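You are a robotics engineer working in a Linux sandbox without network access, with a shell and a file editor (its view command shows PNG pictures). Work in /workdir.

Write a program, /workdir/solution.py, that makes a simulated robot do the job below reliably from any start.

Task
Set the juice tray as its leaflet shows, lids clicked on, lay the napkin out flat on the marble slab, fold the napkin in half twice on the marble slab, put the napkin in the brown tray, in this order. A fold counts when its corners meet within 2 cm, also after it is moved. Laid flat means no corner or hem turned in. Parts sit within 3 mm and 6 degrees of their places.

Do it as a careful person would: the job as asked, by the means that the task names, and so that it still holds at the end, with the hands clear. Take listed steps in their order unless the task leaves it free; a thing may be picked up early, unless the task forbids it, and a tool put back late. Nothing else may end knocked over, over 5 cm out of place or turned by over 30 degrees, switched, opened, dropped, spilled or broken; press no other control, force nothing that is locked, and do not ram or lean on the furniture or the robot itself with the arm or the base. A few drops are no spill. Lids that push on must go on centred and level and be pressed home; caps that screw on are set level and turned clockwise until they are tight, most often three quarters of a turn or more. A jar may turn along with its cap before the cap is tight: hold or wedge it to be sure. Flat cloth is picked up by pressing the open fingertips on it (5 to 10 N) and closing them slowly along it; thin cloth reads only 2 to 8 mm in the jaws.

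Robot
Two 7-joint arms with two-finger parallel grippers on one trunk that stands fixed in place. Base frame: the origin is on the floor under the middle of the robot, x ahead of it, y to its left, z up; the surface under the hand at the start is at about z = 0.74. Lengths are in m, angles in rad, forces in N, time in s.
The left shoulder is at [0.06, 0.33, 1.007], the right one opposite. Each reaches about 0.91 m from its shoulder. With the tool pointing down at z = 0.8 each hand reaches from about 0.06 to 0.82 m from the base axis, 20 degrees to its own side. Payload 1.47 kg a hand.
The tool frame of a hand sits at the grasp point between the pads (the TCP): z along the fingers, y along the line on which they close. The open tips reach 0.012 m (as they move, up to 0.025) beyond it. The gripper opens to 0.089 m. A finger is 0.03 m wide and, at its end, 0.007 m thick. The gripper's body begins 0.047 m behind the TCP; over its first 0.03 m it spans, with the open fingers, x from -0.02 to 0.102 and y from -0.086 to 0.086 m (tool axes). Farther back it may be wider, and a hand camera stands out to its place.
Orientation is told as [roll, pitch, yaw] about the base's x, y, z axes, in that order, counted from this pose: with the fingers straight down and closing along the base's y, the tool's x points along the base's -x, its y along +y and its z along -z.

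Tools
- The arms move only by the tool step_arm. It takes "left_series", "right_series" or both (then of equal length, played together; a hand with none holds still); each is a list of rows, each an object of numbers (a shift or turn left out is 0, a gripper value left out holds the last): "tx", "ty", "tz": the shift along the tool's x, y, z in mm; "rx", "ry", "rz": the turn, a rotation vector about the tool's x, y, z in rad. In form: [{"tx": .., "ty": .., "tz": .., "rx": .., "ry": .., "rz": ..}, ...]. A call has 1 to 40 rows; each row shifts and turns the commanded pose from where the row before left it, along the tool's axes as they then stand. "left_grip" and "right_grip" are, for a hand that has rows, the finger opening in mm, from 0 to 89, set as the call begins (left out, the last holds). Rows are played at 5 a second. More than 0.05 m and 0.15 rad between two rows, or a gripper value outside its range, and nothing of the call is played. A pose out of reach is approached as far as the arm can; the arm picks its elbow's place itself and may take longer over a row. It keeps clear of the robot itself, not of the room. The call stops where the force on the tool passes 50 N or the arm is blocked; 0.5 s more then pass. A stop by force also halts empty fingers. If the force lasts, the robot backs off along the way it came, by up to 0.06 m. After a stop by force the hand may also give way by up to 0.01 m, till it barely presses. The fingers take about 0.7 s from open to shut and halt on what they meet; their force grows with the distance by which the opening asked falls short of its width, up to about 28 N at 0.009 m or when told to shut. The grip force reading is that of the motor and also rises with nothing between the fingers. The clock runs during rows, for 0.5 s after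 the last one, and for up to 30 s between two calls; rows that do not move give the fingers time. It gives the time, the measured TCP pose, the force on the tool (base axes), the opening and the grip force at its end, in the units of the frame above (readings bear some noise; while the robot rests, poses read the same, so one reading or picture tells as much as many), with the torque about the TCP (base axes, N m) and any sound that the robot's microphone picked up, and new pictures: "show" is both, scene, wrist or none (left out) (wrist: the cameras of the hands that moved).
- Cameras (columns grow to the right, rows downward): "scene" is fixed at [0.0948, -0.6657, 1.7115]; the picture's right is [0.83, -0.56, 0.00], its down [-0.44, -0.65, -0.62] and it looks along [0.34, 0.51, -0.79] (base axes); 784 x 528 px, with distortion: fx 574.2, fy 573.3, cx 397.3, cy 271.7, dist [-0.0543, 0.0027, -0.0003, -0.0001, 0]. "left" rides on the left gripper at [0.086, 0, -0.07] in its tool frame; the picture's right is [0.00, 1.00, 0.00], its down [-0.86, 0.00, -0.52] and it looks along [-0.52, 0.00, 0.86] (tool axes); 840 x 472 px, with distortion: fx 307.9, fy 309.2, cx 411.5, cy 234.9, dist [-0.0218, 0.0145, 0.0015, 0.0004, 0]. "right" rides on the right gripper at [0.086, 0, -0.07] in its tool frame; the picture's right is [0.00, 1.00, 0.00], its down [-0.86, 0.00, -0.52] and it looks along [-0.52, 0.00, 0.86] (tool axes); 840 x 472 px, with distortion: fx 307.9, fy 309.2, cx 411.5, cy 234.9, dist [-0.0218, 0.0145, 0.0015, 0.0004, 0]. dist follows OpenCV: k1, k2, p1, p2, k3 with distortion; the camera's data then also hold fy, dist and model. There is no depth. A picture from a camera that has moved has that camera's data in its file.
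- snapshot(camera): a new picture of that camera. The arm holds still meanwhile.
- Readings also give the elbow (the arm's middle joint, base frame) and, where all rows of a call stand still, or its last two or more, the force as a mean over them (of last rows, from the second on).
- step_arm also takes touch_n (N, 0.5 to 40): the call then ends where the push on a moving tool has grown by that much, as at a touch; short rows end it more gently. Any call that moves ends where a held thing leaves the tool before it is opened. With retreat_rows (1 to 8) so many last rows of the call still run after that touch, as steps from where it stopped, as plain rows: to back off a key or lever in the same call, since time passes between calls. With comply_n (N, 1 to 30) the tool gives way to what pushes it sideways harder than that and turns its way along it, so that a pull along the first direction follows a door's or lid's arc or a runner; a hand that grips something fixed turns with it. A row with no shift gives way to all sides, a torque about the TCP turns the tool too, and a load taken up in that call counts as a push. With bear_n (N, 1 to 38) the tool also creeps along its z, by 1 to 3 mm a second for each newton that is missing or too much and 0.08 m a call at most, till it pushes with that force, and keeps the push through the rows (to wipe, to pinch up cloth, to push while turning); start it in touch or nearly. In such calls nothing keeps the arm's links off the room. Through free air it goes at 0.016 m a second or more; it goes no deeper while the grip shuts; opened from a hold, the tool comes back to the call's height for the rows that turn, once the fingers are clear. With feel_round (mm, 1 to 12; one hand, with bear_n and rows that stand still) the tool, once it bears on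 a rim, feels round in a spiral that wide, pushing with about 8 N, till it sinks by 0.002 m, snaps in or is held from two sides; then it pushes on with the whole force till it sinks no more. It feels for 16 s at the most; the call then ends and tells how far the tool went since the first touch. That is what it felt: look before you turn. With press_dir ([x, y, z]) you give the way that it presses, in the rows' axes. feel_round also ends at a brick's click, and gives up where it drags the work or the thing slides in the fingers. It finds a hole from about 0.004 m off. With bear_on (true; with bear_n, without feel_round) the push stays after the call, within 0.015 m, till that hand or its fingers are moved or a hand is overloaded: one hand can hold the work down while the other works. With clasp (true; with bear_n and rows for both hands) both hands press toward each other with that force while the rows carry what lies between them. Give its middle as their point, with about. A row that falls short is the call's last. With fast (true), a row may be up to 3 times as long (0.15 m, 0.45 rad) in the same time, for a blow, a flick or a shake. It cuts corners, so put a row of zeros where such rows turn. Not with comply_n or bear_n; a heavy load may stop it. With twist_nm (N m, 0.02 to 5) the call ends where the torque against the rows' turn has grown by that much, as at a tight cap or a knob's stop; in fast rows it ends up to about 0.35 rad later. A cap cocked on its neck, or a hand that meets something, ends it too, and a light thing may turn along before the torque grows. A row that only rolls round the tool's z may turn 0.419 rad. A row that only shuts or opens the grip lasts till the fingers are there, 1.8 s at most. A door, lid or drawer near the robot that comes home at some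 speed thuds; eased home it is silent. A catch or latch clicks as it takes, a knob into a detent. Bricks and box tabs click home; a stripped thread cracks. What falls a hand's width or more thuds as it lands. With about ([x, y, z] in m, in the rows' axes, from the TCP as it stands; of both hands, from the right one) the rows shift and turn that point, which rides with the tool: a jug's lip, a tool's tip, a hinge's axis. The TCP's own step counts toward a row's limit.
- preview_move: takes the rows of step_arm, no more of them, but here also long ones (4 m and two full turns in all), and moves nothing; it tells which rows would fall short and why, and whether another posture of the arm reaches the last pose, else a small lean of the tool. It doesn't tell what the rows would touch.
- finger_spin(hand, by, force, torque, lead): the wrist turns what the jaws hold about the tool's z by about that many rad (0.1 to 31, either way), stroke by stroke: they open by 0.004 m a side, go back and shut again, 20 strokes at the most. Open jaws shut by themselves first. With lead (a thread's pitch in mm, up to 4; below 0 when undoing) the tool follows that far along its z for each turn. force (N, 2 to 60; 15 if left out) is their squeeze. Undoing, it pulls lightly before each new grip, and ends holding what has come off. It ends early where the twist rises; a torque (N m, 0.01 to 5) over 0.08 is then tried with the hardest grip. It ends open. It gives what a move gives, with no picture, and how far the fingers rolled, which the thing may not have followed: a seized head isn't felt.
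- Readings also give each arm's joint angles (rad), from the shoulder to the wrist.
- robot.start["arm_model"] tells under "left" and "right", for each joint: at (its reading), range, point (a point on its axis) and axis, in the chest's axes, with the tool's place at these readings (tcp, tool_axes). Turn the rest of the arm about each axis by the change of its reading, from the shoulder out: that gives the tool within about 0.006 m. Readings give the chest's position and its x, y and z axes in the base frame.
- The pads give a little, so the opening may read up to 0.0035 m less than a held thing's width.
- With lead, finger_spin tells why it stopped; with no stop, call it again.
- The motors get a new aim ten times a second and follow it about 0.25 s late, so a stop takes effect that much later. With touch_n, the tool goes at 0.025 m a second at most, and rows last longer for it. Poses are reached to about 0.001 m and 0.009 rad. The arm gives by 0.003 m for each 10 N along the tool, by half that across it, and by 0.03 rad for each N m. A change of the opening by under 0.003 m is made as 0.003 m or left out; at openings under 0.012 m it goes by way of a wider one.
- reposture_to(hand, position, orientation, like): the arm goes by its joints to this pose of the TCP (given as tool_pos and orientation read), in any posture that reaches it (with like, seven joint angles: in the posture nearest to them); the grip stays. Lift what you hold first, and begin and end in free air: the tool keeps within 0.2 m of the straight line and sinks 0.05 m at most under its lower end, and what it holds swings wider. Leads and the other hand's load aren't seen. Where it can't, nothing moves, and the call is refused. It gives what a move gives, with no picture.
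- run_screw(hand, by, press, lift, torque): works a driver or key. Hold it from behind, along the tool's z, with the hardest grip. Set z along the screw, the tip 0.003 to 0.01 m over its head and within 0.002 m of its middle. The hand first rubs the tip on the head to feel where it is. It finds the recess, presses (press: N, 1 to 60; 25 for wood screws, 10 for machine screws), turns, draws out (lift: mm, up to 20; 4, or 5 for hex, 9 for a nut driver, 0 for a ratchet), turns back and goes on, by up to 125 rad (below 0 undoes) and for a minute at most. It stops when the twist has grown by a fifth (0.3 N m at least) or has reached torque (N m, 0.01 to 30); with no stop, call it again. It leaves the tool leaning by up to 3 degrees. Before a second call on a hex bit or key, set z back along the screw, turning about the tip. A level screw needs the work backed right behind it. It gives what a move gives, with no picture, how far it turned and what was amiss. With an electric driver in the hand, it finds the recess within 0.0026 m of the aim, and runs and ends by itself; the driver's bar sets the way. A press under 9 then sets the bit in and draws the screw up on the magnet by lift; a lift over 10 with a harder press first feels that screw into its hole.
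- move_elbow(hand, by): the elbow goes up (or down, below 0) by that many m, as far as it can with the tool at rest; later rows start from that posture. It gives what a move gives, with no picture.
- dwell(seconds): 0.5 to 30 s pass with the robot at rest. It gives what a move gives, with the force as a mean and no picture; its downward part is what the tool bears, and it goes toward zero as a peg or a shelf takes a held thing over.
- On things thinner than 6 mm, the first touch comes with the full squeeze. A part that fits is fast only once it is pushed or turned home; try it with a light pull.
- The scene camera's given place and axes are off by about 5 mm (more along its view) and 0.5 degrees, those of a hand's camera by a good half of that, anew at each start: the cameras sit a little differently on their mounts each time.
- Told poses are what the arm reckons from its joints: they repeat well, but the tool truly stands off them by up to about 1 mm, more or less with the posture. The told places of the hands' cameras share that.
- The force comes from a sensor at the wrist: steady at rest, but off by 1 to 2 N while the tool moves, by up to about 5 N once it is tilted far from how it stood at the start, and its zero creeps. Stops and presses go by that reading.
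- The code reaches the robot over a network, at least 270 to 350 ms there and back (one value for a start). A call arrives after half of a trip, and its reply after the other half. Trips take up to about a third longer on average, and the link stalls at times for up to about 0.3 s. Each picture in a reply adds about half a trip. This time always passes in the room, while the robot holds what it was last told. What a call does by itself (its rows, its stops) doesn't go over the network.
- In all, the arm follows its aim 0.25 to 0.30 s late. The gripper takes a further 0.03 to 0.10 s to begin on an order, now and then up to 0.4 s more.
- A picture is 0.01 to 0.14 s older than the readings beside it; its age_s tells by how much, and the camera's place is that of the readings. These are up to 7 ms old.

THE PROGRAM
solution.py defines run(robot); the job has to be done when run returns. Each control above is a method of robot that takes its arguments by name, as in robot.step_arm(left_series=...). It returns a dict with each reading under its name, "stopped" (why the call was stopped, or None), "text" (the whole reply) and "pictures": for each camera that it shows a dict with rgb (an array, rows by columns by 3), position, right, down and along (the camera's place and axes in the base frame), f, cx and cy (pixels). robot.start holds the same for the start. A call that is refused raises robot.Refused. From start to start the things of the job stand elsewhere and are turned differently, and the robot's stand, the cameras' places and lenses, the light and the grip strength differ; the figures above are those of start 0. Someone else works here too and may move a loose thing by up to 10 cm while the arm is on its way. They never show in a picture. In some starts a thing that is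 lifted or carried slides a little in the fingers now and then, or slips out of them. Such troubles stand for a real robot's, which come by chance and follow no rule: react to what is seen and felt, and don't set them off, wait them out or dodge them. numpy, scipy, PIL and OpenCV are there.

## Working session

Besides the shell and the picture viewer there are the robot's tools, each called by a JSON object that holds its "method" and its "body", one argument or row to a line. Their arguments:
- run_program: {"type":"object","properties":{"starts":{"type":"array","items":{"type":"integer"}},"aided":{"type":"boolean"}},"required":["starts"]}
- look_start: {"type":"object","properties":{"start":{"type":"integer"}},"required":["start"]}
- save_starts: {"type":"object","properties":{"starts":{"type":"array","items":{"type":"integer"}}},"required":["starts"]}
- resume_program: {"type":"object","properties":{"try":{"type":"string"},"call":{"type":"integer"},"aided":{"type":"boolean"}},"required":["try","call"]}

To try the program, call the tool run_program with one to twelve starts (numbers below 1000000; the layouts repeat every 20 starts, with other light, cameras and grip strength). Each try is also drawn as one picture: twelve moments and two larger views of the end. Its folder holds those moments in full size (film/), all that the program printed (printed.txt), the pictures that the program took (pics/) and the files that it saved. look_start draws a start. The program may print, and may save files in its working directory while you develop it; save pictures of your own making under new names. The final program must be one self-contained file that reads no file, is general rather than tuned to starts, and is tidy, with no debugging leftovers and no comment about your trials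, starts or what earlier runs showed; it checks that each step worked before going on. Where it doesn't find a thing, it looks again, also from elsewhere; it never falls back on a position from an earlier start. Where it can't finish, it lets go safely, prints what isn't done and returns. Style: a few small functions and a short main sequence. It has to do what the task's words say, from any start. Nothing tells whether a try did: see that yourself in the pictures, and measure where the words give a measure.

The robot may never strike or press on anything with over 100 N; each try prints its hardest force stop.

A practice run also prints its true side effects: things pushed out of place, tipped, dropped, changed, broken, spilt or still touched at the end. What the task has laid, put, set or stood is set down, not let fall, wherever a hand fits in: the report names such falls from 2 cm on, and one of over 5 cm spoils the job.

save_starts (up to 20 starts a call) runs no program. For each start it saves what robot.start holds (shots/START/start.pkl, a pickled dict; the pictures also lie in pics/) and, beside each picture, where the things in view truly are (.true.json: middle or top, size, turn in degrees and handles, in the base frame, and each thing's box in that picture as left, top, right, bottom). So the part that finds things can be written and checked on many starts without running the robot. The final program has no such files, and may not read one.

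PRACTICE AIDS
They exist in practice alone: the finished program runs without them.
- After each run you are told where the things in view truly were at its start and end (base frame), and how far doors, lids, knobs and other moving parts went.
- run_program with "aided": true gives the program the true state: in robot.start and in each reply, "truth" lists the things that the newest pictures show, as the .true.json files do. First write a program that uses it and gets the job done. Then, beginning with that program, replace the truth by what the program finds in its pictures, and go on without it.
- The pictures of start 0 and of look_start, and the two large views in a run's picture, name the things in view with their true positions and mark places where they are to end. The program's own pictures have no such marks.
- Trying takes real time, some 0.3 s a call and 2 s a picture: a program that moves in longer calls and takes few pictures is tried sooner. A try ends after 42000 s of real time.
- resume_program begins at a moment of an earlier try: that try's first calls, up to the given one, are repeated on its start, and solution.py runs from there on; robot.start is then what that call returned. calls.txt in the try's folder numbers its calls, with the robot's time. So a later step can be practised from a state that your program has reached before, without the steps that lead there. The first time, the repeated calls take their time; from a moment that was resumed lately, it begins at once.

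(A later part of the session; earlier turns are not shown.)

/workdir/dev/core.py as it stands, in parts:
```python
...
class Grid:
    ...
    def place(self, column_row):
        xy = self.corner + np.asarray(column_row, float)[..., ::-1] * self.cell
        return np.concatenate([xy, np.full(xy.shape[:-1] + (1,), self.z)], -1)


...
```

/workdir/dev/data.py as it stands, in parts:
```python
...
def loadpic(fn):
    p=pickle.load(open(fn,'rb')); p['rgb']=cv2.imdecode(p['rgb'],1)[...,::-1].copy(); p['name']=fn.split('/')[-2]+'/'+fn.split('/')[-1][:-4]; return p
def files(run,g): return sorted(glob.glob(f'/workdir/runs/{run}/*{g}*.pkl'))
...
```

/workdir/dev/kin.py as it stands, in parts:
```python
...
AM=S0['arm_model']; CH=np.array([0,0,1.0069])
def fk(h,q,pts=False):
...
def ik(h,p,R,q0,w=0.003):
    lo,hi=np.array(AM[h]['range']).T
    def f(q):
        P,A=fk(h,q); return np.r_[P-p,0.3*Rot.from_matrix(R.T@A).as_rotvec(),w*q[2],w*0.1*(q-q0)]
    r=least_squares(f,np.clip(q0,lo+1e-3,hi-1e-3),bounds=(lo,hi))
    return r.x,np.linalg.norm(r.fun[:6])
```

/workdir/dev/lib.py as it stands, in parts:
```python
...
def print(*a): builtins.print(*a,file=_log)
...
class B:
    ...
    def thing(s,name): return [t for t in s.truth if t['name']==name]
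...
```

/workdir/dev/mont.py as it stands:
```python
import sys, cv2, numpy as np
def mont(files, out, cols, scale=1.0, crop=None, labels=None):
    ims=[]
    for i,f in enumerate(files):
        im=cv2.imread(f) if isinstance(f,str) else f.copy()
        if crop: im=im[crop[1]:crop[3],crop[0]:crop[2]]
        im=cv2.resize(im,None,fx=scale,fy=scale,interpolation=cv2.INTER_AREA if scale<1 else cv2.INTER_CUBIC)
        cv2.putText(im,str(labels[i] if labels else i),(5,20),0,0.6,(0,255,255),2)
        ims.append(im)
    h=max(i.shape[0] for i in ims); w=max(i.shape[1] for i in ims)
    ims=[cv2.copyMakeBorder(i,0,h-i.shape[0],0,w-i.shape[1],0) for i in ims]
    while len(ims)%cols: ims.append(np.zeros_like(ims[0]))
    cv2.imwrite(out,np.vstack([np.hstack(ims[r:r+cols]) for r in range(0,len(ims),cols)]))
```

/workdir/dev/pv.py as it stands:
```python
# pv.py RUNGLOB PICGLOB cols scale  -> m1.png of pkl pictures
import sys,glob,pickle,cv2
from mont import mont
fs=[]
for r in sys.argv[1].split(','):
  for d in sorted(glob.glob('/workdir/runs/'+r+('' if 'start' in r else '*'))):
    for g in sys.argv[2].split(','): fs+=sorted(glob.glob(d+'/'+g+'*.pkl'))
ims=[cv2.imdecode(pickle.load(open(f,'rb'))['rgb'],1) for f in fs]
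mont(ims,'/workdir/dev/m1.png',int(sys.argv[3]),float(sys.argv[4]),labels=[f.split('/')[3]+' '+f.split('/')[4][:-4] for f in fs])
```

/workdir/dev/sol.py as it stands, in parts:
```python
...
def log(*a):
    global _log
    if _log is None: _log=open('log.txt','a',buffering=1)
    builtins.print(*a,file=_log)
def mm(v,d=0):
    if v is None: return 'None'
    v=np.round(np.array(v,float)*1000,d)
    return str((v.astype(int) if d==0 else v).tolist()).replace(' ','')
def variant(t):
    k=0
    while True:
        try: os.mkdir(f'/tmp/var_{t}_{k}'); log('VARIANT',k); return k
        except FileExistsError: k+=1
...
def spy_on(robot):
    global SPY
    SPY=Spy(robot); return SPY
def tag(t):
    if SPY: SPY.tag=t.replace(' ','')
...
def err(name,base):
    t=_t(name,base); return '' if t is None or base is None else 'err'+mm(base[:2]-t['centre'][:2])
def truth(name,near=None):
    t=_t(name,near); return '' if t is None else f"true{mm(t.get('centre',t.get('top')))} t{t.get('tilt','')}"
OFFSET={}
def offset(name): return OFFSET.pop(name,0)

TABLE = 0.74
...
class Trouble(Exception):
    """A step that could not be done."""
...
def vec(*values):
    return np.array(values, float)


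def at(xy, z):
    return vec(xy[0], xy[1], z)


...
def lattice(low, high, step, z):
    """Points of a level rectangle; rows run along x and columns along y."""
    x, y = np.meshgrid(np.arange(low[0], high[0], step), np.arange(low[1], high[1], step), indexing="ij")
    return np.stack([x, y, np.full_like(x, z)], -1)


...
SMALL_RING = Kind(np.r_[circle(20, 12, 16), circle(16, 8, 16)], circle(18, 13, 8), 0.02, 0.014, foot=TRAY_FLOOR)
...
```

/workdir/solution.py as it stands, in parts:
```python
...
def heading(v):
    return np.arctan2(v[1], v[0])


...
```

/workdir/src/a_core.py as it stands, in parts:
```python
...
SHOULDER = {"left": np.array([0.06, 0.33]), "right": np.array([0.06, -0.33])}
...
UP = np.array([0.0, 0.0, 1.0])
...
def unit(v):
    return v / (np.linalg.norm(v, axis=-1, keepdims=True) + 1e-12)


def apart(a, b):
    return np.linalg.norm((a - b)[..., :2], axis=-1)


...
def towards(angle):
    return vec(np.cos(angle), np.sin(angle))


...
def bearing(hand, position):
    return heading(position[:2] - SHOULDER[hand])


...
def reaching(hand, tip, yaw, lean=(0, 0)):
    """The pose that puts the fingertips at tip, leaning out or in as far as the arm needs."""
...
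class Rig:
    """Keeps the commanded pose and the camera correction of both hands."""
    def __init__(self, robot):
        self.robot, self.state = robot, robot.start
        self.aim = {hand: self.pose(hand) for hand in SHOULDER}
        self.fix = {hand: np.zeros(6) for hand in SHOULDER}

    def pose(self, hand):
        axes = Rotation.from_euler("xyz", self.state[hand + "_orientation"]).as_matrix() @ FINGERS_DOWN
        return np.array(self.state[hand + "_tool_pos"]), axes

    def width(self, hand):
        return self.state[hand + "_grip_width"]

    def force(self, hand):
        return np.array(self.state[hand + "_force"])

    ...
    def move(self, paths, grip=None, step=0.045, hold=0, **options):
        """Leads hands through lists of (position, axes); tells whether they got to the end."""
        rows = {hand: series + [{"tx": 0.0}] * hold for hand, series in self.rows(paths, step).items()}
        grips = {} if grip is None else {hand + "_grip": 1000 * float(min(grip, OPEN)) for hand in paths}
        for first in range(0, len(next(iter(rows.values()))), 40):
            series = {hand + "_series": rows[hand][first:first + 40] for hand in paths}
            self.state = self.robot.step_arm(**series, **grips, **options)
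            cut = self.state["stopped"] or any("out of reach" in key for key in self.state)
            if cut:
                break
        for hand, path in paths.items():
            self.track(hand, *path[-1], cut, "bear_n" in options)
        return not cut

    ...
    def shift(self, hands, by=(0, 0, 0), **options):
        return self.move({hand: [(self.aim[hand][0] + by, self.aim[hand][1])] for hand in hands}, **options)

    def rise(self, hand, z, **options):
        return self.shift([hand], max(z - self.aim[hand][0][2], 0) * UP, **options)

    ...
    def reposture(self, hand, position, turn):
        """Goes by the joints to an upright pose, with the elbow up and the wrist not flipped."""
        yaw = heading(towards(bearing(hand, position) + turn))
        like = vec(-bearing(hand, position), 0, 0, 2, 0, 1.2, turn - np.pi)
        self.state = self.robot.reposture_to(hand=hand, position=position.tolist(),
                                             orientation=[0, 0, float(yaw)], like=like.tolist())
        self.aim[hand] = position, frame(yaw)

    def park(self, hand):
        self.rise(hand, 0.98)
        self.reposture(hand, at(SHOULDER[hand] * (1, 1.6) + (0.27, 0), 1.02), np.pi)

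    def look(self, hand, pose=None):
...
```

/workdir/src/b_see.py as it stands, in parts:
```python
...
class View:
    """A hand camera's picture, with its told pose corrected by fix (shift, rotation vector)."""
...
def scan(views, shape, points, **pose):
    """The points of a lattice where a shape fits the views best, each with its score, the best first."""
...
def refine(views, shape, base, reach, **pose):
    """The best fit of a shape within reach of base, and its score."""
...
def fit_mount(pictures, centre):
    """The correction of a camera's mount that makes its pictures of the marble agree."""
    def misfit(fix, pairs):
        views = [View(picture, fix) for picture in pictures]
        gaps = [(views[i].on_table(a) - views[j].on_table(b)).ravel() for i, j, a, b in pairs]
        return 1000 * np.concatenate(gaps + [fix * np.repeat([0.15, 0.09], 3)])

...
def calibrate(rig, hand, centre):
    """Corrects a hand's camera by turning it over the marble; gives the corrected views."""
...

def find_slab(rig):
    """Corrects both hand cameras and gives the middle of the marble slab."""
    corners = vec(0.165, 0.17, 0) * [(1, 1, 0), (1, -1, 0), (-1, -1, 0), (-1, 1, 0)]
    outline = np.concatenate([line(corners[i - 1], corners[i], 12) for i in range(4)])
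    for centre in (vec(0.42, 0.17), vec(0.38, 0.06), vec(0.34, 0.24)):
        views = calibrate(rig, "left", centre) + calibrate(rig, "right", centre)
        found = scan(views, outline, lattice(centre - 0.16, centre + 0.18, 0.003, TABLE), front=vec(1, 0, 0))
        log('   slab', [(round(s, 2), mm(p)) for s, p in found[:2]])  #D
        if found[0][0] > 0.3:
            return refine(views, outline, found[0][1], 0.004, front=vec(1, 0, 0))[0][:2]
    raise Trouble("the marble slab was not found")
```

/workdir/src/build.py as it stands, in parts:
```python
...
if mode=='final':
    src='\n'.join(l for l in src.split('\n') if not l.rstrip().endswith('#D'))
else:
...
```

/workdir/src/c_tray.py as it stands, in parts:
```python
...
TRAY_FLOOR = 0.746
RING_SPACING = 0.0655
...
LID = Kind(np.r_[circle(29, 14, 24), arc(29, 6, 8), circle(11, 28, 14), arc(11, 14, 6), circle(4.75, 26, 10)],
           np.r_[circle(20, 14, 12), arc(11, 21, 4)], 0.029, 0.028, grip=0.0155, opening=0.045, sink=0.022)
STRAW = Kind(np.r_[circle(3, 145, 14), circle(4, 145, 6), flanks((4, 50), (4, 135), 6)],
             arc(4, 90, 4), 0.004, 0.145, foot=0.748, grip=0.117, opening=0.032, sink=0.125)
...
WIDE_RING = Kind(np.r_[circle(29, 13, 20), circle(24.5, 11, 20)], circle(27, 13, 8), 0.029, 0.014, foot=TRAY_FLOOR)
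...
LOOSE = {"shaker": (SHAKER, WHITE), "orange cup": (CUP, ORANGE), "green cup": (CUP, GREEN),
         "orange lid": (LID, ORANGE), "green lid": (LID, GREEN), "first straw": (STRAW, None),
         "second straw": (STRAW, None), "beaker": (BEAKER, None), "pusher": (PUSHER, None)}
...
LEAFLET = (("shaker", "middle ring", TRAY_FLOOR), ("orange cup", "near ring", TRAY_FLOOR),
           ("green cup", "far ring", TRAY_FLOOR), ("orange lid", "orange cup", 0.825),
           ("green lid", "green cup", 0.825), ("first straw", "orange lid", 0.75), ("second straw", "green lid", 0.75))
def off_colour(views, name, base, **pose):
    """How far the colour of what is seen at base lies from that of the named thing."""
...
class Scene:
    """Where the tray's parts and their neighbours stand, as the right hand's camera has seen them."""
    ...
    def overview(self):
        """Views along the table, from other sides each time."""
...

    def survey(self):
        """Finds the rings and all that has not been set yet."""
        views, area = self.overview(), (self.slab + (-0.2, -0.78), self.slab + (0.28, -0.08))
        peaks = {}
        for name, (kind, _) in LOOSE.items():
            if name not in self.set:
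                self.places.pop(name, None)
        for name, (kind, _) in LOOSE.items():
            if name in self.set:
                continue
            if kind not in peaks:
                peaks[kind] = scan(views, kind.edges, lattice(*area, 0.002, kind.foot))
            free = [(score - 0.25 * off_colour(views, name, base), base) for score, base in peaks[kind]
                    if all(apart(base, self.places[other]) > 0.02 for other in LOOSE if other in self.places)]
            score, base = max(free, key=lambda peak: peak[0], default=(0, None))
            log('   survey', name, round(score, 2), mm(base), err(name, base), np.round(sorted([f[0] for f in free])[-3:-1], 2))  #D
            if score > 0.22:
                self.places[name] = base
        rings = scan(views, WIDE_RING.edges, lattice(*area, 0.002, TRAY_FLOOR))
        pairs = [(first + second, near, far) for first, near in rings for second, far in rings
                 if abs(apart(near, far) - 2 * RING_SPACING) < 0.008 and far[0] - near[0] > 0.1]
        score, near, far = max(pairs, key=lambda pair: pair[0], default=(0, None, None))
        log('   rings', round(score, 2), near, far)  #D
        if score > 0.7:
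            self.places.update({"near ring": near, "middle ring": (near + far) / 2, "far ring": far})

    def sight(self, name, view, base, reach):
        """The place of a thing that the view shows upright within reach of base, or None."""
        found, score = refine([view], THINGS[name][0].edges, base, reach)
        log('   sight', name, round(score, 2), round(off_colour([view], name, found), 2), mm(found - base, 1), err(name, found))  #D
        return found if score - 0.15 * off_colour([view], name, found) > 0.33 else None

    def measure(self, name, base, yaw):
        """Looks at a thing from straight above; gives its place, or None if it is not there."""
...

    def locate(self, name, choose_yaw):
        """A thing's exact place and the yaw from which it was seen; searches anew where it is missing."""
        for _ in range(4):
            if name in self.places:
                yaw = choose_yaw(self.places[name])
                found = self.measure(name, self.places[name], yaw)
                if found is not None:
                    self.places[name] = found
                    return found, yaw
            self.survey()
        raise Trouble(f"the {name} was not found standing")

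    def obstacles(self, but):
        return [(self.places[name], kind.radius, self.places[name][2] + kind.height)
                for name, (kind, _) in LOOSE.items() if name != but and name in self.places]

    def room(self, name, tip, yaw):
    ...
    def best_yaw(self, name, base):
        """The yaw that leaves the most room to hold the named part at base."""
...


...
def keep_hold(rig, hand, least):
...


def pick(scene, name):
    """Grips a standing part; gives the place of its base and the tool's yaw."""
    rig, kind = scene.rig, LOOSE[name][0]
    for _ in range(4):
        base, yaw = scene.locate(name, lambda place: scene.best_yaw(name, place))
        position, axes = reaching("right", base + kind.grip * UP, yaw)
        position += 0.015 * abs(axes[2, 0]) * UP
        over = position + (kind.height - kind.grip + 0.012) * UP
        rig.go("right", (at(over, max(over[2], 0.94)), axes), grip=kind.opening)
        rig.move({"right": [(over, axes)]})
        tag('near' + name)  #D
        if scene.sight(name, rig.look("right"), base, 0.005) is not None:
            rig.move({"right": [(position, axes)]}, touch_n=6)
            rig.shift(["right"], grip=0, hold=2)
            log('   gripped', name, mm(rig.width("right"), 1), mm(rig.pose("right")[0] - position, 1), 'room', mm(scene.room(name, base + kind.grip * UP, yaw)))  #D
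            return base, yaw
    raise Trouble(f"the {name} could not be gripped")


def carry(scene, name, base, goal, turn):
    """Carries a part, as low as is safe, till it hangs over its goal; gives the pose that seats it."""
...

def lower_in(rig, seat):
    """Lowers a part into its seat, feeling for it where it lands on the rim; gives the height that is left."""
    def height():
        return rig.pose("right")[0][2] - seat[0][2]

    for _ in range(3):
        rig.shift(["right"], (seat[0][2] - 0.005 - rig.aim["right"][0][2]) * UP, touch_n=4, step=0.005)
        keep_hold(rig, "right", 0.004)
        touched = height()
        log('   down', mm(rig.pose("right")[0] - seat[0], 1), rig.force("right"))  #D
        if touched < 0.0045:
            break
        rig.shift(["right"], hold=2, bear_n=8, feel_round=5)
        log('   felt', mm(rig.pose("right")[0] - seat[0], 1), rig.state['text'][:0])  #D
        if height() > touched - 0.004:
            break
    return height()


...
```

```bash
cd /workdir/runs; for s in 22 27; do echo "== $s"; grep -v 'survey ' 040_start$s/log.txt | cut -c1-190 | tail -n 24 | head -19; done; for s in 14 22 26 27 31 33 35 36 37 38; do grep -h 'mount\|slab \[' 040_start$s/log.txt | tr -d '\n'; echo; done
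```

```text
== 22
   down [7.6,2.3,-0.3] [-1.6 -1.7  0.7]
   sight orange lid 0.8 0.04 [1.0,-0.3,0.0] err[-2,2]
   SET orange lid True [1.0,-0.3,79.0] true[529,-192,839] t0
   sight green cup 0.66 0.23 [-0.3,0.4,0.0] err[-2,1]
   sight green lid 0.82 0.21 [-0.4,-0.8,0.0] err[-2,1]
   sight green lid 0.64 0.26 [-1.1,0.4,0.0] err[-3,1]
[127] t=262 touch_n=6 |r [427,-216,780] F[-0.3, -0.1, 0.1] w44.5 g0 FLIP[-1.2, 1.5, 1.6, 2.4, -1.5, 1.6, -1.6]   W531
[128] t=264  |r [427,-216,780] F[-0.3, -0.1, 0.1] w21.1 g28 FLIP[-1.2, 1.5, 1.6, 2.4, -1.5, 1.6, -1.6]   W535
   gripped green lid 21.1 [0.1,-0.1,0.0] room 16
   down [0.6,-0.3,5.7] [-0.4  0.1  0.8]
[133] t=288 bear_n=8 feel_round=5 |r [655,-192,866] F[1.6, -0.1, -0.7] w21.1 g28 stopped in row 3 (right hand): it sank and bears again, or is held from two sides; the commanded pose is now 
   felt [-3.0,-3.3,0.9] 
   down [-2.8,-2.7,0.5] [ 1.5 -0.9  0. ]
[138] t=315 bear_n=38 feel_round=4 |r [660,-190,865] F[0.4, -2.5, 7.2] w21.1 g28  {'the right tool went since the first touch': [-0.0005, 0.0005, 0.0007]} W720
   sight green lid 0.87 0.24 [-1.8,-1.5,0.0] err[-2,1]
   SET green lid False [-1.8,-1.5,79.0] true[658,-191,839] t0
   sight green cup 0.26 0.18 [6.2,-9.2,0.0] err[6,-7]
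   rings 0.5 [ 0.523 -0.187  0.746] [ 0.657 -0.189  0.746]
   sight green cup 0.2 0.2 [-10.1,11.1,0.0] err[-10,13]
== 27
   sight green cup 0.65 0.15 [-1.5,-3.8,0.0] err[1,-3]
   SET green cup True [-1.5,-3.8,0.0] true[510,-296,788] t0
   sight far ring 0.35 0.0 [-6.4,-4.8,0.0] 
   sight green cup 0.65 0.12 [0.4,-0.4,0.0] err[1,-4]
   sight green cup 0.67 0.19 [0.6,3.7,0.0] err[2,0]
   gripped green cup 52.5 [-0.1,0.4,0.3] room 29
   down [0.6,0.6,11.4] [-0.3  0.3  1.4]
[145] t=324 bear_n=8 feel_round=5 |r [507,-294,834] F[-0.3, -1.8, 7.6] w52.5 g28  {'the right tool went since the first touch': [0.0002, 0.0053, -0.0033]} W615
   felt [1.3,5.8,7.8] 
   sight green cup 0.22 0.81 [8.1,1.3,0.0] err[-69,27]
   SET green cup True None true[583,-326,777] t105
   sight far ring 0.77 0.0 [5.7,0.6,0.0] 
   sight green cup 0.21 0.8 [10.9,6.5,0.0] err[-66,32]
[164] t=353  |r [345,-208,1054] F[0.4, 0.1, 0.1] w72.0 g0 FLIP[-2.2, 0.6, 2.7, 2.3, -0.2, 1.4, 1.6]   W662
   rings 0.59 [ 0.371 -0.296  0.746] [ 0.509 -0.304  0.746]
[166] t=367  |r [345,-208,1054] F[0.2, 0.2, 0.1] w72.0 g0 FLIP[-2.2, 0.6, 2.7, 2.3, -0.2, 1.4, 1.6]   W707
[174] t=385  |r [345,-207,1055] F[0.4, 0.4, 0.1] w72.3 g0 FLIP[-2.4, 0.6, 2.9, 2.3, -0.2, 1.4, 2.7]   W736
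   rings 0 None None
[176] t=398  |r [345,-207,1055] F[0.1, 0.1, 0.0] w72.0 g0 FLIP[-2.4, 0.6, 2.9, 2.3, -0.2, 1.4, 2.7]   W768
   mount [-4.8,-2.4,1.3,-0.5,12.4,-20.3] n 1030 res 0.17   mount [26.8,4.7,0.9,-2.9,-157.9,266.2] n 989 res 0.16   slab [(0.21, '[341,346,740]'), (0.2, '[362,274,740]')]   mount [-3.1,-1.9,2.5,1.9,1.4,-0.0] n 575 res 0.17   mount [1.7,0.7,-0.1,-3.3,-1.1,-1.3] n 388 res 0.19   slab [(0.37, '[505,-97,740]'), (0.36, '[331,-70,740]')]
   mount [-0.9,3.0,0.3,-3.3,4.9,2.3] n 707 res 0.08   mount [-1.5,2.1,5.5,4.7,5.5,0.3] n 806 res 0.18   slab [(0.42, '[497,274,740]'), (0.32, '[497,346,740]')]
   mount [2.5,-2.5,-2.7,1.5,1.0,1.1] n 955 res 0.14   mount [2.0,2.8,-1.2,3.4,-3.1,9.1] n 922 res 0.18   slab [(0.39, '[416,226,740]'), (0.36, '[416,298,740]')]
   mount [-13.3,1.2,-5.3,-1.0,62.7,-107.1] n 759 res 0.1   mount [-0.5,-1.7,-1.8,3.8,8.4,-22.9] n 808 res 0.13   slab [(0.25, '[350,175,740]'), (0.22, '[350,247,740]')]   mount [-2.1,-0.3,-6.0,-3.0,-2.3,-1.0] n 1017 res 0.11   mount [5.6,-1.1,-2.3,4.8,-28.6,42.8] n 1011 res 0.12   slab [(0.33, '[346,176,740]'), (0.26, '[346,143,740]')]
   mount [2.7,1.7,2.0,-2.7,-1.1,-0.6] n 851 res 0.21   mount [1.0,1.6,2.7,1.6,2.7,-4.7] n 803 res 0.2   slab [(0.49, '[461,175,740]'), (0.36, '[461,247,740]')]
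   mount [-0.9,3.7,7.6,-2.1,-1.6,2.6] n 825 res 0.08   mount [2.3,0.1,0.4,0.4,2.8,-6.7] n 807 res 0.12   slab [(0.49, '[464,175,740]'), (0.37, '[464,247,740]')]
   mount [1.3,2.0,-4.7,5.2,4.4,-11.2] n 670 res 0.12   mount [2.3,-0.4,4.5,-1.8,1.8,1.7] n 609 res 0.08   slab [(0.52, '[512,175,740]'), (0.43, '[512,247,740]')]
   mount [3.3,-0.7,-1.1,6.3,-16.4,33.3] n 844 res 0.12   mount [0.4,-0.3,-1.5,1.9,3.7,1.7] n 875 res 0.21   slab [(0.3, '[494,226,740]'), (0.27, '[512,301,740]')]   mount [-0.6,-1.1,-1.8,4.6,4.2,3.2] n 294 res 0.1   mount [1.0,-0.5,-1.3,1.1,1.9,0.6] n 420 res 0.1   slab [(0.4, '[493,227,740]'), (0.34, '[493,-13,740]')]
   mount [12.7,1.5,5.6,-1.1,-55.2,89.3] n 887 res 0.17   mount [-3.0,1.4,-1.2,4.0,10.5,-1.4] n 899 res 0.18   slab [(0.32, '[416,223,740]'), (0.26, '[413,298,740]')]
   mount [-0.2,-1.1,9.5,-8.2,1.3,8.2] n 905 res 0.09   mount [-16.7,2.6,1.0,-0.7,104.4,-172.2] n 900 res 0.15   slab [(0.34, '[461,223,740]'), (0.27, '[461,298,740]')]
```

```bash
cd /workdir/dev; ls ../runs/040_start31/*.pkl | sed -n '15,26p' | xargs -n1 basename | tr '\n' ' '; python pv.py 040_start31 'p016*,p017*,p020*,p021*' 2 0.8; cat kin.py | head -40; cd ../runs; for s in 14 22 26 27 33 35 36 37; do echo -n "$s: "; grep -h '^   \(down\|felt\|SET\|SLIP\)' 040_start$s/log.txt | awk '{ if($1=="SET") printf "%s|", $2; else printf "%s%s ", substr($1,1,1),$2}'; echo; done
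```

```text
p015_r_overmiddlering.pkl p016_r_overshaker.pkl p017_r_nearshaker.pkl p018_r_overshaker.pkl p019_r_survey.pkl p020_r_survey.pkl p021_r_survey.pkl p022_r_survey.pkl p023_r_survey.pkl p024_r_survey.pkl p025_r_survey.pkl p026_r_survey.pkl import numpy as np, pickle
from scipy.spatial.transform import Rotation as Rot
from scipy.optimize import least_squares
S0=pickle.load(open('/workdir/shots/0/start.pkl','rb'))
AM=S0['arm_model']; CH=np.array([0,0,1.0069])
def fk(h,q,pts=False):
    m=AM[h]; R=np.eye(3); t=np.zeros(3); out=[]
    for i in range(7):
        a=np.array(m['axis'][i]); a=a/np.linalg.norm(a); p=np.array(m['point'][i])
        out.append(R@p+t+CH)
        Ri=Rot.from_rotvec(a*(q[i]-m['at'][i])).as_matrix()
        t=R@(p-Ri@p)+t; R=R@Ri
    P=R@np.array(m['tcp'])+t+CH; A=R@np.array(m['tool_axes']).T
    return (P,A,np.array(out)) if pts else (P,A)
def ik(h,p,R,q0,w=0.003):
    lo,hi=np.array(AM[h]['range']).T
    def f(q):
        P,A=fk(h,q); return np.r_[P-p,0.3*Rot.from_matrix(R.T@A).as_rotvec(),w*q[2],w*0.1*(q-q0)]
    r=least_squares(f,np.clip(q0,lo+1e-3,hi-1e-3),bounds=(lo,hi))
    return r.x,np.linalg.norm(r.fun[:6])
14: d[-1.1,0.3,-0.1] shaker|
22: d[1.0,-0.3,0.0] shaker|d[-0.0,0.2,-0.7] orange|d[0.4,-0.4,0.1] green|d[0.2,0.2,4.8] f[7.4,3.0,0.3] d[7.6,2.3,-0.3] orange|d[0.6,-0.3,5.7] f[-3.0,-3.3,0.9] d[-2.8,-2.7,0.5] green|
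26: d[-0.6,0.5,8.1] f[-2.2,-0.9,-0.2] d[-2.3,-0.9,-0.2] shaker|d[-0.3,0.1,-0.1] orange|d[0.0,0.3,9.2] f[0.8,1.2,-0.3] d[0.8,1.1,-0.3] green|d[0.8,-0.5,5.9] f[-1.8,-2.3,1.1] d[-1.9,-1.9,0.0] orange|Sgreen Sgreen d[0.1,0.0,1.6] green|d[-0.1,-0.3,-0.1] first|d[0.4,-0.0,-0.1] second|
27: d[0.0,0.5,9.9] f[-2.6,2.9,-0.1] d[-2.5,2.9,-0.1] shaker|d[0.4,0.3,10.6] f[-1.5,-0.9,-0.1] d[-1.5,-1.0,-0.1] orange|d[0.2,0.1,9.8] f[1.9,-2.7,-1.9] d[1.0,-2.7,-1.8] green|d[0.6,0.6,11.4] f[1.3,5.8,7.8] green|
33: d[0.0,-0.3,9.4] f[-0.6,-2.7,0.1] d[-0.6,-2.7,0.1] shaker|d[0.9,0.0,-0.1] orange|d[0.5,-0.7,-0.4] green|d[0.6,-0.8,1.4] orange|d[0.8,-0.5,6.0] f[2.7,-1.5,0.8] d[3.2,-2.0,0.9] green|d[0.4,-0.6,0.3] first|d[0.2,-0.2,-0.1] second|
35: d[-0.0,-0.2,0.2] shaker|d[0.8,-0.4,0.0] orange|d[-0.3,-0.7,-0.2] green|d[1.0,-0.1,1.9] orange|d[0.6,-0.4,1.2] green|d[0.4,-1.0,1.3] first|d[-0.0,-0.4,0.0] second|
36: d[0.4,-0.2,-0.6] shaker|d[-0.1,0.2,-0.2] orange|d[-0.1,-1.1,-0.9] green|d[0.4,1.4,5.2] f[6.2,0.1,0.9] d[5.7,0.1,0.8] orange|d[0.2,-0.1,0.4] green|d[0.2,-0.2,0.1] first|d[0.4,-0.5,-0.1] second|
37: d[0.4,0.1,7.1] f[-0.7,-0.1,-0.4] d[-0.8,-0.2,-0.4] shaker|d[-0.6,0.8,0.2] orange|d[0.4,-0.1,0.2] green|d[0.0,0.5,1.4] orange|d[0.5,-0.5,1.3] green|d[0.6,0.5,-0.1] first|d[0.8,-0.4,0.4] second|
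```

View /workdir/dev/m1.png

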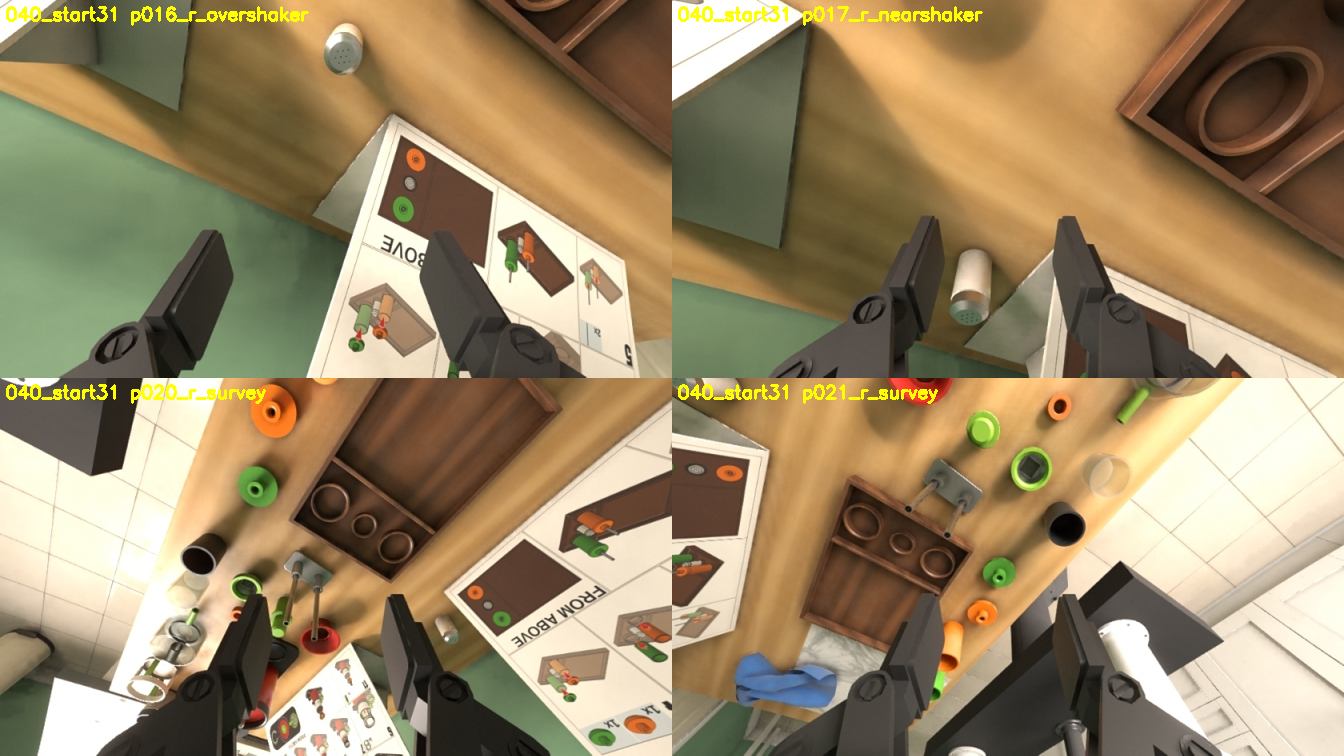

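```bash
cd /workdir/src; python - <<'E'
s=open('b_see.py').read()
s=s.replace("return 1000 * np.concatenate(gaps + [fix * np.repeat([0.15, 0.09], 3)])","return 1000 * np.concatenate(gaps + [fix * np.repeat([0.08, 0.05], 3)] * 100)")
s=s[:s.index("def find_slab")]+'''def mosaic(views, points):
    """The median colour that the views show at the points of a lattice; grey where none shows them."""
    colours, seen = (np.array(each) for each in zip(*[view.colours(points) for view in views]))
    return np.ma.median(np.ma.array(colours, mask=np.repeat(~seen[..., None], 3, -1)), 0).filled(np.nan)


def find_slab(rig):
    """Corrects both hand cameras and gives the middle of the marble: a pale square amid yellow wood."""
    for centre in (vec(0.42, 0.17), vec(0.38, 0.06), vec(0.34, 0.24)):
        views = calibrate(rig, "left", centre) + calibrate(rig, "right", centre)
        score, middle = pale_square(views, centre)
        log('   slab', round(score, 2), mm(middle))  #D
        if score > 0.3:
            return middle
    raise Trouble("the marble slab was not found")


def pale_square(views, centre):
    points = lattice(centre - 0.36, centre + 0.38, 0.002, TABLE)
    top = mosaic(views, points)
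    pale = np.nan_to_num(np.clip((np.log(top[..., 2] / top[..., 0]) + 0.35) / 0.25, -1, 1))
    inside = np.maximum(*np.meshgrid(abs(np.arange(-90, 91)) - 82.5, abs(np.arange(-92, 93)) - 85, indexing="ij"))
    border = -np.sign(inside) * (abs(inside) < 7)
    fit = cv2.filter2D(pale, -1, border / abs(border).sum(), borderType=cv2.BORDER_CONSTANT)
    return fit.max(), points.reshape(-1, 3)[fit.argmax(), :2]
'''
open('b_see.py','w').write(s)
E
python build.py lib; cd ../dev; cat > o2.py <<'E'
import data,sys,time
from data import loadpic,files
from sol import *
import sol
out=[]; sol.log=lambda *a: out.append(' '.join(str(x) for x in a[1:]))
for run in sys.argv[1:]:
    out.clear(); vs=[]; fx={}
    for h in 'lr':
        ps=[loadpic(f) for f in files(run,h+'_marble')[:5]]; fx[h]=fit_mount(ps,vec(0.42,0.17)); vs+=[View(p,fx[h]) for p in ps]; np.save(f'/workdir/runs/{run}/fix_{h}.npy',fx[h])
    S=[t for v in vs for t in v.picture['truth'] if t['name']=='marble slab'][0]['top'][:2]
    s,m=pale_square(vs,vec(0.42,0.17))
    sv=[View(loadpic(f),fx['r']) for f in files(run,'survey')[:4]]; P=[]
    t=[t for v in sv for t in v.picture['truth'] if t['name']=='brown tray' and 'centre' in t][0]['centre']
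    for v in sv:
        b,sc=refine([v],SMALL_RING.edges,at(t[:2]+vec(0,-0.1025),0.746),0.01)
        if sc>0.4: P.append(b[:2])
    print(run[4:],' | '.join(out),'slab',round(s,2),mm(m-S),'ring',mm(P-np.mean(P,0),1) if P else '',flush=True)
E
export OMP_NUM_THREADS=1 OPENBLAS_NUM_THREADS=1; (python o2.py 040_start{14,22,26,27,31} > /tmp/a.txt 2>&1 &  python o2.py 040_start{33,35,36,37,38} > /tmp/b.txt 2>&1; wait); cat /tmp/a.txt /tmp/b.txt; python - <<'E'
from kin import *
np.set_printoptions(precision=2,suppress=True)
print(np.array(AM['right']['range']).T)
for r,z in [(0.25,1.0),(0.35,1.02),(0.45,1.0),(0.55,1.0),(0.62,1.0),(0.3,0.8),(0.6,0.8)]:
    q,e=ik('right',np.array([0.06+r,-0.33,z]),np.diag([1.,-1,-1]),np.array([0,-0.3,0,2,0,1.3,0.])); print(r,z,q,round(e,4),fk('right',q,True)[2][3])
E
```

```text
built lib 714 lines
start14 [-2.6,-2.5,1.1,-0.7,-0.3,0.1] n 1029 res 0.16 | [1.0,0.4,0.3,-3.4,1.4,2.0] n 996 res 0.19 slab 0.64 [-1,-1] ring [[0.1,2.6],[-0.1,-3.5],[-0.1,0.9]]
start22 [-0.7,3.0,0.3,-3.3,4.4,2.6] n 733 res 0.09 | [-1.2,1.9,4.2,3.1,3.9,2.4] n 779 res 0.16 slab 0.59 [-1,-1] ring [[0.0,0.5],[-0.3,0.8],[0.9,-1.1],[-0.7,-0.3]]
start26 [2.4,-2.5,-2.5,1.8,1.4,0.3] n 962 res 0.14 | [1.1,2.6,-1.3,3.0,1.9,1.1] n 917 res 0.15 slab 0.65 [1,-1] ring [[-0.3,-0.5],[-0.1,0.7],[1.2,-0.5],[-0.7,0.3]]
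start27 [-2.4,0.3,-5.6,-1.0,-1.1,-1.1] n 769 res 0.14 | [1.5,-1.8,-1.6,3.8,-3.5,-2.6] n 819 res 0.14 slab 0.61 [-3,1] ring [[-1.8,3.3],[0.1,-0.6],[1.9,-2.3],[-0.2,-0.4]]
start31 [2.6,1.7,1.8,-2.8,-0.8,-1.0] n 865 res 0.16 | [1.3,1.6,2.2,1.1,0.2,-0.4] n 805 res 0.15 slab 0.67 [-3,-1] ring [[0.6,-1.6],[-0.1,0.3],[0.3,0.5],[-0.8,0.8]]
start33 [-1.1,3.7,7.2,-2.6,-0.2,0.3] n 822 res 0.09 | [2.8,0.1,0.2,0.2,-0.4,-1.0] n 798 res 0.08 slab 0.65 [-1,1] ring [[0.8,2.3],[-0.4,0.1],[0.3,-2.0],[-0.6,-0.3]]
start35 [2.2,2.0,-4.5,5.1,-1.1,-1.5] n 679 res 0.15 | [2.3,-0.4,4.1,-2.0,2.2,0.8] n 622 res 0.09 slab 0.64 [-1,1] ring [[0.3,1.2],[-0.4,0.0],[0.3,-1.2],[-0.4,0.0]]
start36 [0.1,-0.7,-1.2,6.4,2.3,1.8] n 879 res 0.11 | [0.5,-0.3,-1.5,1.9,3.4,1.8] n 899 res 0.16 slab 0.56 [-1,1] ring [[-0.9,3.3],[-0.3,-0.6],[1.3,-2.0],[-0.2,-0.6]]
start37 [4.1,1.1,4.5,-0.9,-0.9,-1.0] n 910 res 0.15 | [-2.2,1.3,-1.5,3.5,6.7,3.9] n 907 res 0.18 slab 0.72 [-1,1] ring [[-0.4,0.7],[-0.0,-0.3],[1.0,-0.8],[-0.5,0.4]]
start38 [-0.7,-1.0,9.2,-8.1,4.4,2.7] n 911 res 0.1 | [-0.0,1.1,-0.0,-1.1,1.5,0.0] n 893 res 0.15 slab 0.66 [-3,-1] ring [[1.0,2.5],[-0.8,0.4],[-0.1,-2.1],[-0.1,-0.7]]
[[-3.05 -2.02 -3.05 -0.05 -3.05 -1.66 -3.05]
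 [ 3.05  2.06  3.05  3.16  3.05  3.11  3.05]]
0.25 1.0 [-0.   -0.81 -0.    2.61  0.    1.35 -0.  ] 0.0 [-0.12 -0.33  1.25]
0.35 1.02 [-0.   -0.44 -0.    2.31  0.    1.27 -0.  ] 0.0 [-0.02 -0.33  1.29]
0.45 1.0 [-0.   -0.09 -0.    2.04  0.    1.19 -0.  ] 0.0 [ 0.09 -0.33  1.3 ]
0.55 1.0 [-0.    0.25 -0.    1.63  0.    1.26 -0.  ] 0.0 [ 0.18 -0.33  1.28]
0.62 1.0 [-0.    0.53 -0.    1.23  0.    1.39 -0.  ] 0.0 [ 0.25 -0.33  1.23]
0.3 0.8 [-0.   -0.23 -0.    2.84  0.    0.53 -0.  ] 0.0 [ 0.05 -0.33  1.3 ]
0.6 0.8 [-0.    0.63 -0.    1.66  0.    0.85 -0.  ] 0.0 [ 0.27 -0.33  1.21]
```

```bash
cd /workdir/runs; grep -v 'survey \(beaker\|pusher\|first\|second\)\|FLIP' 040_start26/log.txt | grep -A16 'SET orange lid' | cut -c1-200 | tail -15;  grep -B3 -A1 'left the tool' 040_start26/calls.log | cut -c1-220; grep -h 'sight' 040_start{26,33,35,36,37}/log.txt | awk '{n=$2; if($3!~/^[0-9-]/){n=$3; s=$4; c=$5}else{s=$3;c=$4}; v=s-0.15*c; if(!(n in lo)||v<lo[n])lo[n]=v; cnt[n]++; sum[n]+=v} END{for(n in lo) print n,lo[n],sum[n]/cnt[n],cnt[n]}'
```

```text
   sight green lid 0.83 0.09 [0.8,-2.4,0.0] err[2,-2]
   sight green lid 0.72 0.18 [0.4,0.1,0.0] err[2,-2]
[131] t=283 touch_n=6 |r [295,-331,803] F[0.3, -0.4, -0.3] w44.4 g0  {'right hand out of reach, approached as far as the arm can': "row 1 (row 1: the arm would meet the robot's body; short by 0.023 m 
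   gripped green lid 0.0 [-0.5,0.2,22.7] room 35
   SLIPPED green lid [295,-331,803]
   survey green lid 0.5 [295,-328,740] err[1,1] [0.02 0.21]
   rings 0.56 [ 0.297 -0.324  0.746] [ 0.401 -0.396  0.746]
   sight green cup 0.58 0.1 [-1.0,1.1,0.0] err[1,-1]
   sight green lid 0.83 0.08 [0.6,-2.6,0.0] err[1,-2]
   sight green lid 0.72 0.21 [0.6,0.4,0.0] err[2,-2]
[153] t=332 touch_n=6 |r [295,-331,801] F[0.3, -0.3, -0.3] w45.1 g0  {'right hand out of reach, approached as far as the arm can': "row 1 (row 1: the arm would meet the robot's body; short by 0.02 m a
   gripped green lid 0.0 [-0.5,0.2,20.3] room 34
   SLIPPED green lid [295,-331,801]
   survey green lid 0.36 [297,-328,740] err[3,1] [-0.    0.08]
   rings 0.52 [ 0.301 -0.328  0.746] [ 0.401 -0.402  0.746]
straw 0.51 0.656 30
lid 0.5905 0.793193 44
ring 0.68 0.792667 15
cup 0.5305 0.616631 42
shaker 0.492 0.564833 15
```

```bash
cd /workdir/runs; grep -n 'body' 040_start26/calls.txt | cut -c1-600 | head -3; sed -n '129,131p' 040_start26/calls.txt | cut -c1-300; grep -E '^\[(129|130|131|17[0-9])\]' 040_start26/calls.log | cut -c1-260; cd ../dev; python - <<'E'
from data import *
for f in files('040_start26','neargreenlid')+files('039_start6','neargreenlid')+files('039_start7','nearorangelid')+files('039_start3','neargreenlid'):
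    p=loadpic(f); print(p['name'],round(heading(p['along']),2),p['position'])
E
grep -l "body" ../runs/0[34]*/log.txt; grep -h preview ../runs/00*/solution.py | head -3
```

```text
129 281.6 s step_arm
130 282.0 s snapshot
131 283.4 s step_arm
[129] t=282  |r [295,-331,804] F[0.2, -0.4, -0.6] w44.4 g0   W592
[130] pic p033_r_neargreenlid
[131] t=283 touch_n=6 |r [295,-331,803] F[0.3, -0.4, -0.3] w44.4 g0  {'right hand out of reach, approached as far as the arm can': "row 1 (row 1: the arm would meet the robot's body; short by 0.023 m and 0.0 rad)"} W596
[170] t=375  |r [315,-276,944] F[0.4, -0.3, 0.1] w44.8 g0   W758
[171] pic p046_r_overgreenlid
[172] t=378  |r [294,-331,940] F[0.1, -0.6, -0.1] w44.8 g0   W762
[173] t=380  |r [296,-331,805] F[0.6, -0.5, -0.1] w44.8 g0   W765
[174] pic p047_r_neargreenlid
[175] t=382 touch_n=6 |r [295,-330,780] F[0.0, -0.5, -0.2] w44.8 g0   W771
[176] t=384  |r [295,-330,781] F[-0.1, -0.5, -0.1] w22.0 g26   W775
[177] t=387  |r [295,-331,913] F[-0.1, -0.4, -0.5] w22.0 g25 FLIP[-2.5, 1.0, 2.6, 2.8, -0.5, 1.2, 2.3]   W783
[178] t=391  |r [564,-242,913] F[-0.1, -0.4, -0.2] w22.0 g25   W794
[179] t=392  |r [564,-242,886] F[0.1, -0.4, -0.1] w22.0 g25   W799
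040_start26/p033_r_neargreenlid 2.04 [ 0.3353 -0.4087  0.8744]
040_start26/p040_r_neargreenlid 1.9 [ 0.3253 -0.4129  0.8751]
040_start26/p047_r_neargreenlid 1.25 [ 0.27   -0.4138  0.8743]
039_start6/p27_r_neargreenlid -3.12 [ 0.3796 -0.3264  0.8753]
039_start7/p23_r_nearorangelid -2.69 [ 0.3241 -0.2015  0.8621]
039_start3/p27_r_neargreenlid 1.07 [ 0.2769 -0.3849  0.8753]
../runs/040_start26/log.txt
    r=robot.preview_move(left_series=[dict(tx=-300)]); print(r)
```

```bash
cd /workdir/src; python - <<'E'
s=open('a_core.py').read()
s=s.replace("""        like = vec(-bearing(hand, position), 0, 0, 2, 0, 1.2, turn - np.pi)
""","""        side, out = np.sign(SHOULDER[hand][1]), 3.5 * (apart(position[:2], SHOULDER[hand]) - 0.47)
        like = vec(-side * bearing(hand, position), out, 0, 1.9 - out, 0, 1.25, side * (turn - np.pi))
""")
s=s.replace("""        self.robot, self.state = robot, robot.start
""","""        self.robot, self.state, self.snaps = robot, robot.start, 0
""")
s=s.replace("""            cut = self.state["stopped"]""","""            self.snaps += "snap" in str(self.state.get("heard"))
            cut = self.state["stopped"]""")
open('a_core.py','w').write(s)

s=open('c_tray.py').read()
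s=s.replace("""self.slab + (-0.2, -0.78), self.slab + (0.28, -0.08))""","""self.slab + (-0.2, -0.78), self.slab + (0.3, -0.08))""")
a=s.index("    def survey(self):"); b=s.index("    def sight(self")
s=s[:a]+'''    def choose(self, name, views, peaks):
        """Takes the best of the peaks that has the thing's colour and is not another thing."""
        others = [self.places[other] for other in LOOSE if other != name and other in self.places]
        free = [(score - 0.25 * off_colour(views, name, base), base) for score, base in peaks
                if all(apart(base, other) > 0.02 for other in others)]
        score, base = max(free, key=lambda peak: peak[0], default=(0, None))
        log('   choose', name, round(score, 2), mm(base), err(name, base), np.round(sorted([f[0] for f in free])[-3:-1], 2))  #D
        if score > 0.22:
            self.places[name] = at(base, self.floor(base, LOOSE[name][0]))

    def floor(self, place, kind):
        if "middle ring" not in self.places or kind is STRAW:
            return kind.foot
        middle, along = self.tray()
        inside = abs((place[:2] - middle) @ along) < 0.1 and -0.21 < (place[:2] - middle) @ (-along[1], along[0]) < 0.1
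        return TRAY_FLOOR if inside else TABLE

    def tray(self):
        """The middle of the tray's napkin compartment, and the direction of its row of rings."""
        along = unit((self.places["far ring"] - self.places["near ring"])[:2])
        return self.places["middle ring"][:2] + 0.1575 * vec(-along[1], along[0]), along

    def survey(self):
        """Finds the rings and all that has not been set yet."""
        views, area = self.overview(), (self.slab + (-0.2, -0.78), self.slab + (0.3, -0.08))
        rings = scan(views, WIDE_RING.edges, lattice(*area, 0.002, TRAY_FLOOR))
        pairs = [(first + second, near, far) for first, near in rings for second, far in rings
                 if abs(apart(near, far) - 2 * RING_SPACING) < 0.008 and far[0] - near[0] > 0.1]
        score, near, far = max(pairs, key=lambda pair: pair[0], default=(0, None, None))
        log('   rings', round(score, 2), near, far)  #D
        if score > 0.8:
            self.places.update({"near ring": near, "middle ring": (near + far) / 2, "far ring": far})
        wanted = [name for name in LOOSE if name not in self.set]
        self.places = {name: place for name, place in self.places.items() if name not in wanted}
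        peaks = {kind: scan(views, kind.edges, lattice(*area, 0.002, kind.foot)) for kind in {LOOSE[n][0] for n in wanted}}
        for name in wanted:
            self.choose(name, views, peaks[LOOSE[name][0]])

    def search(self, name):
        """Looks from three sides for a thing that is no longer where it was."""
        centre, kind = self.places.pop(name)[:2], LOOSE[name][0]
        self.rig.rise("right", 1.0)
        tag('search' + name)  #D
        yaws = bearing("right", centre) + vec(1.1, np.pi, 5.2)
        views = [self.rig.look("right", reaching("right", at(centre - 0.02 * towards(yaw), 0.98), yaw)) for yaw in yaws]
        self.choose(name, views, scan(views, kind.edges, lattice(centre - 0.14, centre + 0.14, 0.002, kind.foot)))

'''+s[b:]
a=s.index("    def locate(self"); b=s.index("    def obstacles(self")
s=s[:a]+'''    def locate(self, name, choose_yaw):
        """A thing's exact place and the yaw from which it was seen; searches anew where it is missing."""
        for attempt in range(5):
            if name in self.places:
                yaw = choose_yaw(self.places[name])
                found = self.measure(name, self.places[name], yaw)
                if found is not None:
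                    self.places[name] = found
                    return found, yaw
            if attempt == 0 and name in self.places and name in LOOSE:
                self.search(name)
            else:
                self.survey()
        raise Trouble(f"the {name} was not found standing")

'''+s[b:]
s=s.replace("""        if scene.sight(name, rig.look("right"), base, 0.005) is not None:
            rig.move({"right": [(position, axes)]}, touch_n=6)
            rig.shift(["right"], grip=0, hold=2)
""","""        if scene.sight(name, rig.look("right"), base, 0.005) is None:
            continue
        rig.move({"right": [(position, axes)]}, touch_n=6)
        if rig.pose("right")[0][2] < position[2] + 0.007:
            rig.shift(["right"], grip=0, hold=2)
""").replace("""            return base, yaw
    raise Trouble(f"the {name} could""","""            return base, yaw
        rig.rise("right", 1.0)
        rig.reposture("right", rig.aim["right"][0], np.pi)
    raise Trouble(f"the {name} could""")
a=s.index("def lower_in(")
s=s[:a]+'''def lower_in(rig, kind, seat):
    """Lowers a part into its seat; where it lands on the rim, gives way to that or feels round."""
    def height():
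        return rig.pose("right")[0][2] - seat[0][2]

    for way_in in ({"comply_n": 1.5}, {"feel_round": 4}, {"feel_round": 9}, None):
        rig.shift(["right"], (seat[0][2] - 0.005 - rig.aim["right"][0][2]) * UP, touch_n=4, step=0.005)
        keep_hold(rig, "right", 0.004)
        log('   down', mm(rig.pose("right")[0] - seat[0], 1), rig.force("right"))  #D
        if height() < (0.009 if kind is LID else 0.004) or way_in is None:
            break
        rig.shift(["right"], hold=10, bear_n=8, **way_in)
        log('   felt', mm(rig.pose("right")[0] - seat[0], 1), way_in, rig.force("right"))  #D
    if height() > 0.025:
        raise Trouble("a part does not go into its place")


def click_on(rig, snaps):
    """Presses a lid ever harder till it is heard to snap home."""
    for press in ({"bear_n": 12, "comply_n": 2}, {"bear_n": 24, "comply_n": 2}, {"bear_n": 38, "comply_n": 2},
                  {"bear_n": 38, "feel_round": 3}):
        if rig.snaps == snaps:
            rig.shift(["right"], hold=8, **press)
    rig.shift(["right"], 0.0003 * rig.force("right")[2] * UP)


def set_part(scene, name, onto, level):
    """Puts one part in its place and checks that it sits there."""
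    rig, kind, covered = scene.rig, LOOSE[name][0], False
    for _ in range(5):
        if not covered:
            target, yaw = scene.locate(onto, lambda place: scene.best_yaw(name, at(place, level)))
        goal, snaps = at(target, level), rig.snaps
        base, first_yaw = pick(scene, name)
        try:
            lower_in(rig, kind, carry(scene, name, base, goal + offset(name), yaw - first_yaw))  #D
            #F lower_in(rig, kind, carry(scene, name, base, goal, yaw - first_yaw))
            if kind is LID:
                click_on(rig, snaps)
        except Slipped:
            log('   SLIPPED', name, mm(rig.pose("right")[0]))  #D
            print(f"The {name} slipped out of the fingers.")
        let_go = rig.pose("right")[0]
        rig.shift(["right"], grip=max(rig.width("right"), 2 * kind.radius * (kind is not LID)) + 0.02, hold=1)
        found = scene.measure(name, goal, yaw)
        covered = found is not None
        scene.places[name] = found if covered else at(let_go, scene.floor(let_go, kind))
        log('   SET', name, rig.snaps - snaps, None if found is None else mm((found - target)[:2], 1), truth(name, goal))  #D
        if covered and apart(found, goal) < 0.007 and (kind is not LID or rig.snaps > snaps):
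            scene.set.append(name)
            return
    raise Trouble(f"the {name} does not sit in its place")


def set_tray(scene):
    for name, onto, level in LEAFLET:
        set_part(scene, name, onto, level)
    scene.rig.park("right")
'''
open('c_tray.py','w').write(s)
s=open('build.py').read()
s=s.replace("if not l.rstrip().endswith('#D'))","if not l.rstrip().endswith('#D')).replace('#F ','')")
open('build.py','w').write(s)
E
cat > /workdir/dev/x_off.py <<'E'
def run(robot):
    robot = spy_on(robot); rig = Rig(robot); k=variant('a41')
    rs=np.random.RandomState(k); size=[0.003,0.0045][k%2]
    for n,_,_ in LEAFLET: OFFSET[n]=at(size*towards(rs.uniform(0,6.3)),0)
    log('OFFSETS',{n:mm(v[:2],1) for n,v in OFFSET.items()})
    try:
        scene = Scene(rig, find_slab(rig)); log('SLAB', mm(scene.slab), truth('marble slab'))
        set_tray(scene)
    except Exception: log(traceback.format_exc()[-400:])
E
python build.py dev ../dev/x_off.py
```

```text
built dev 742 lines
```

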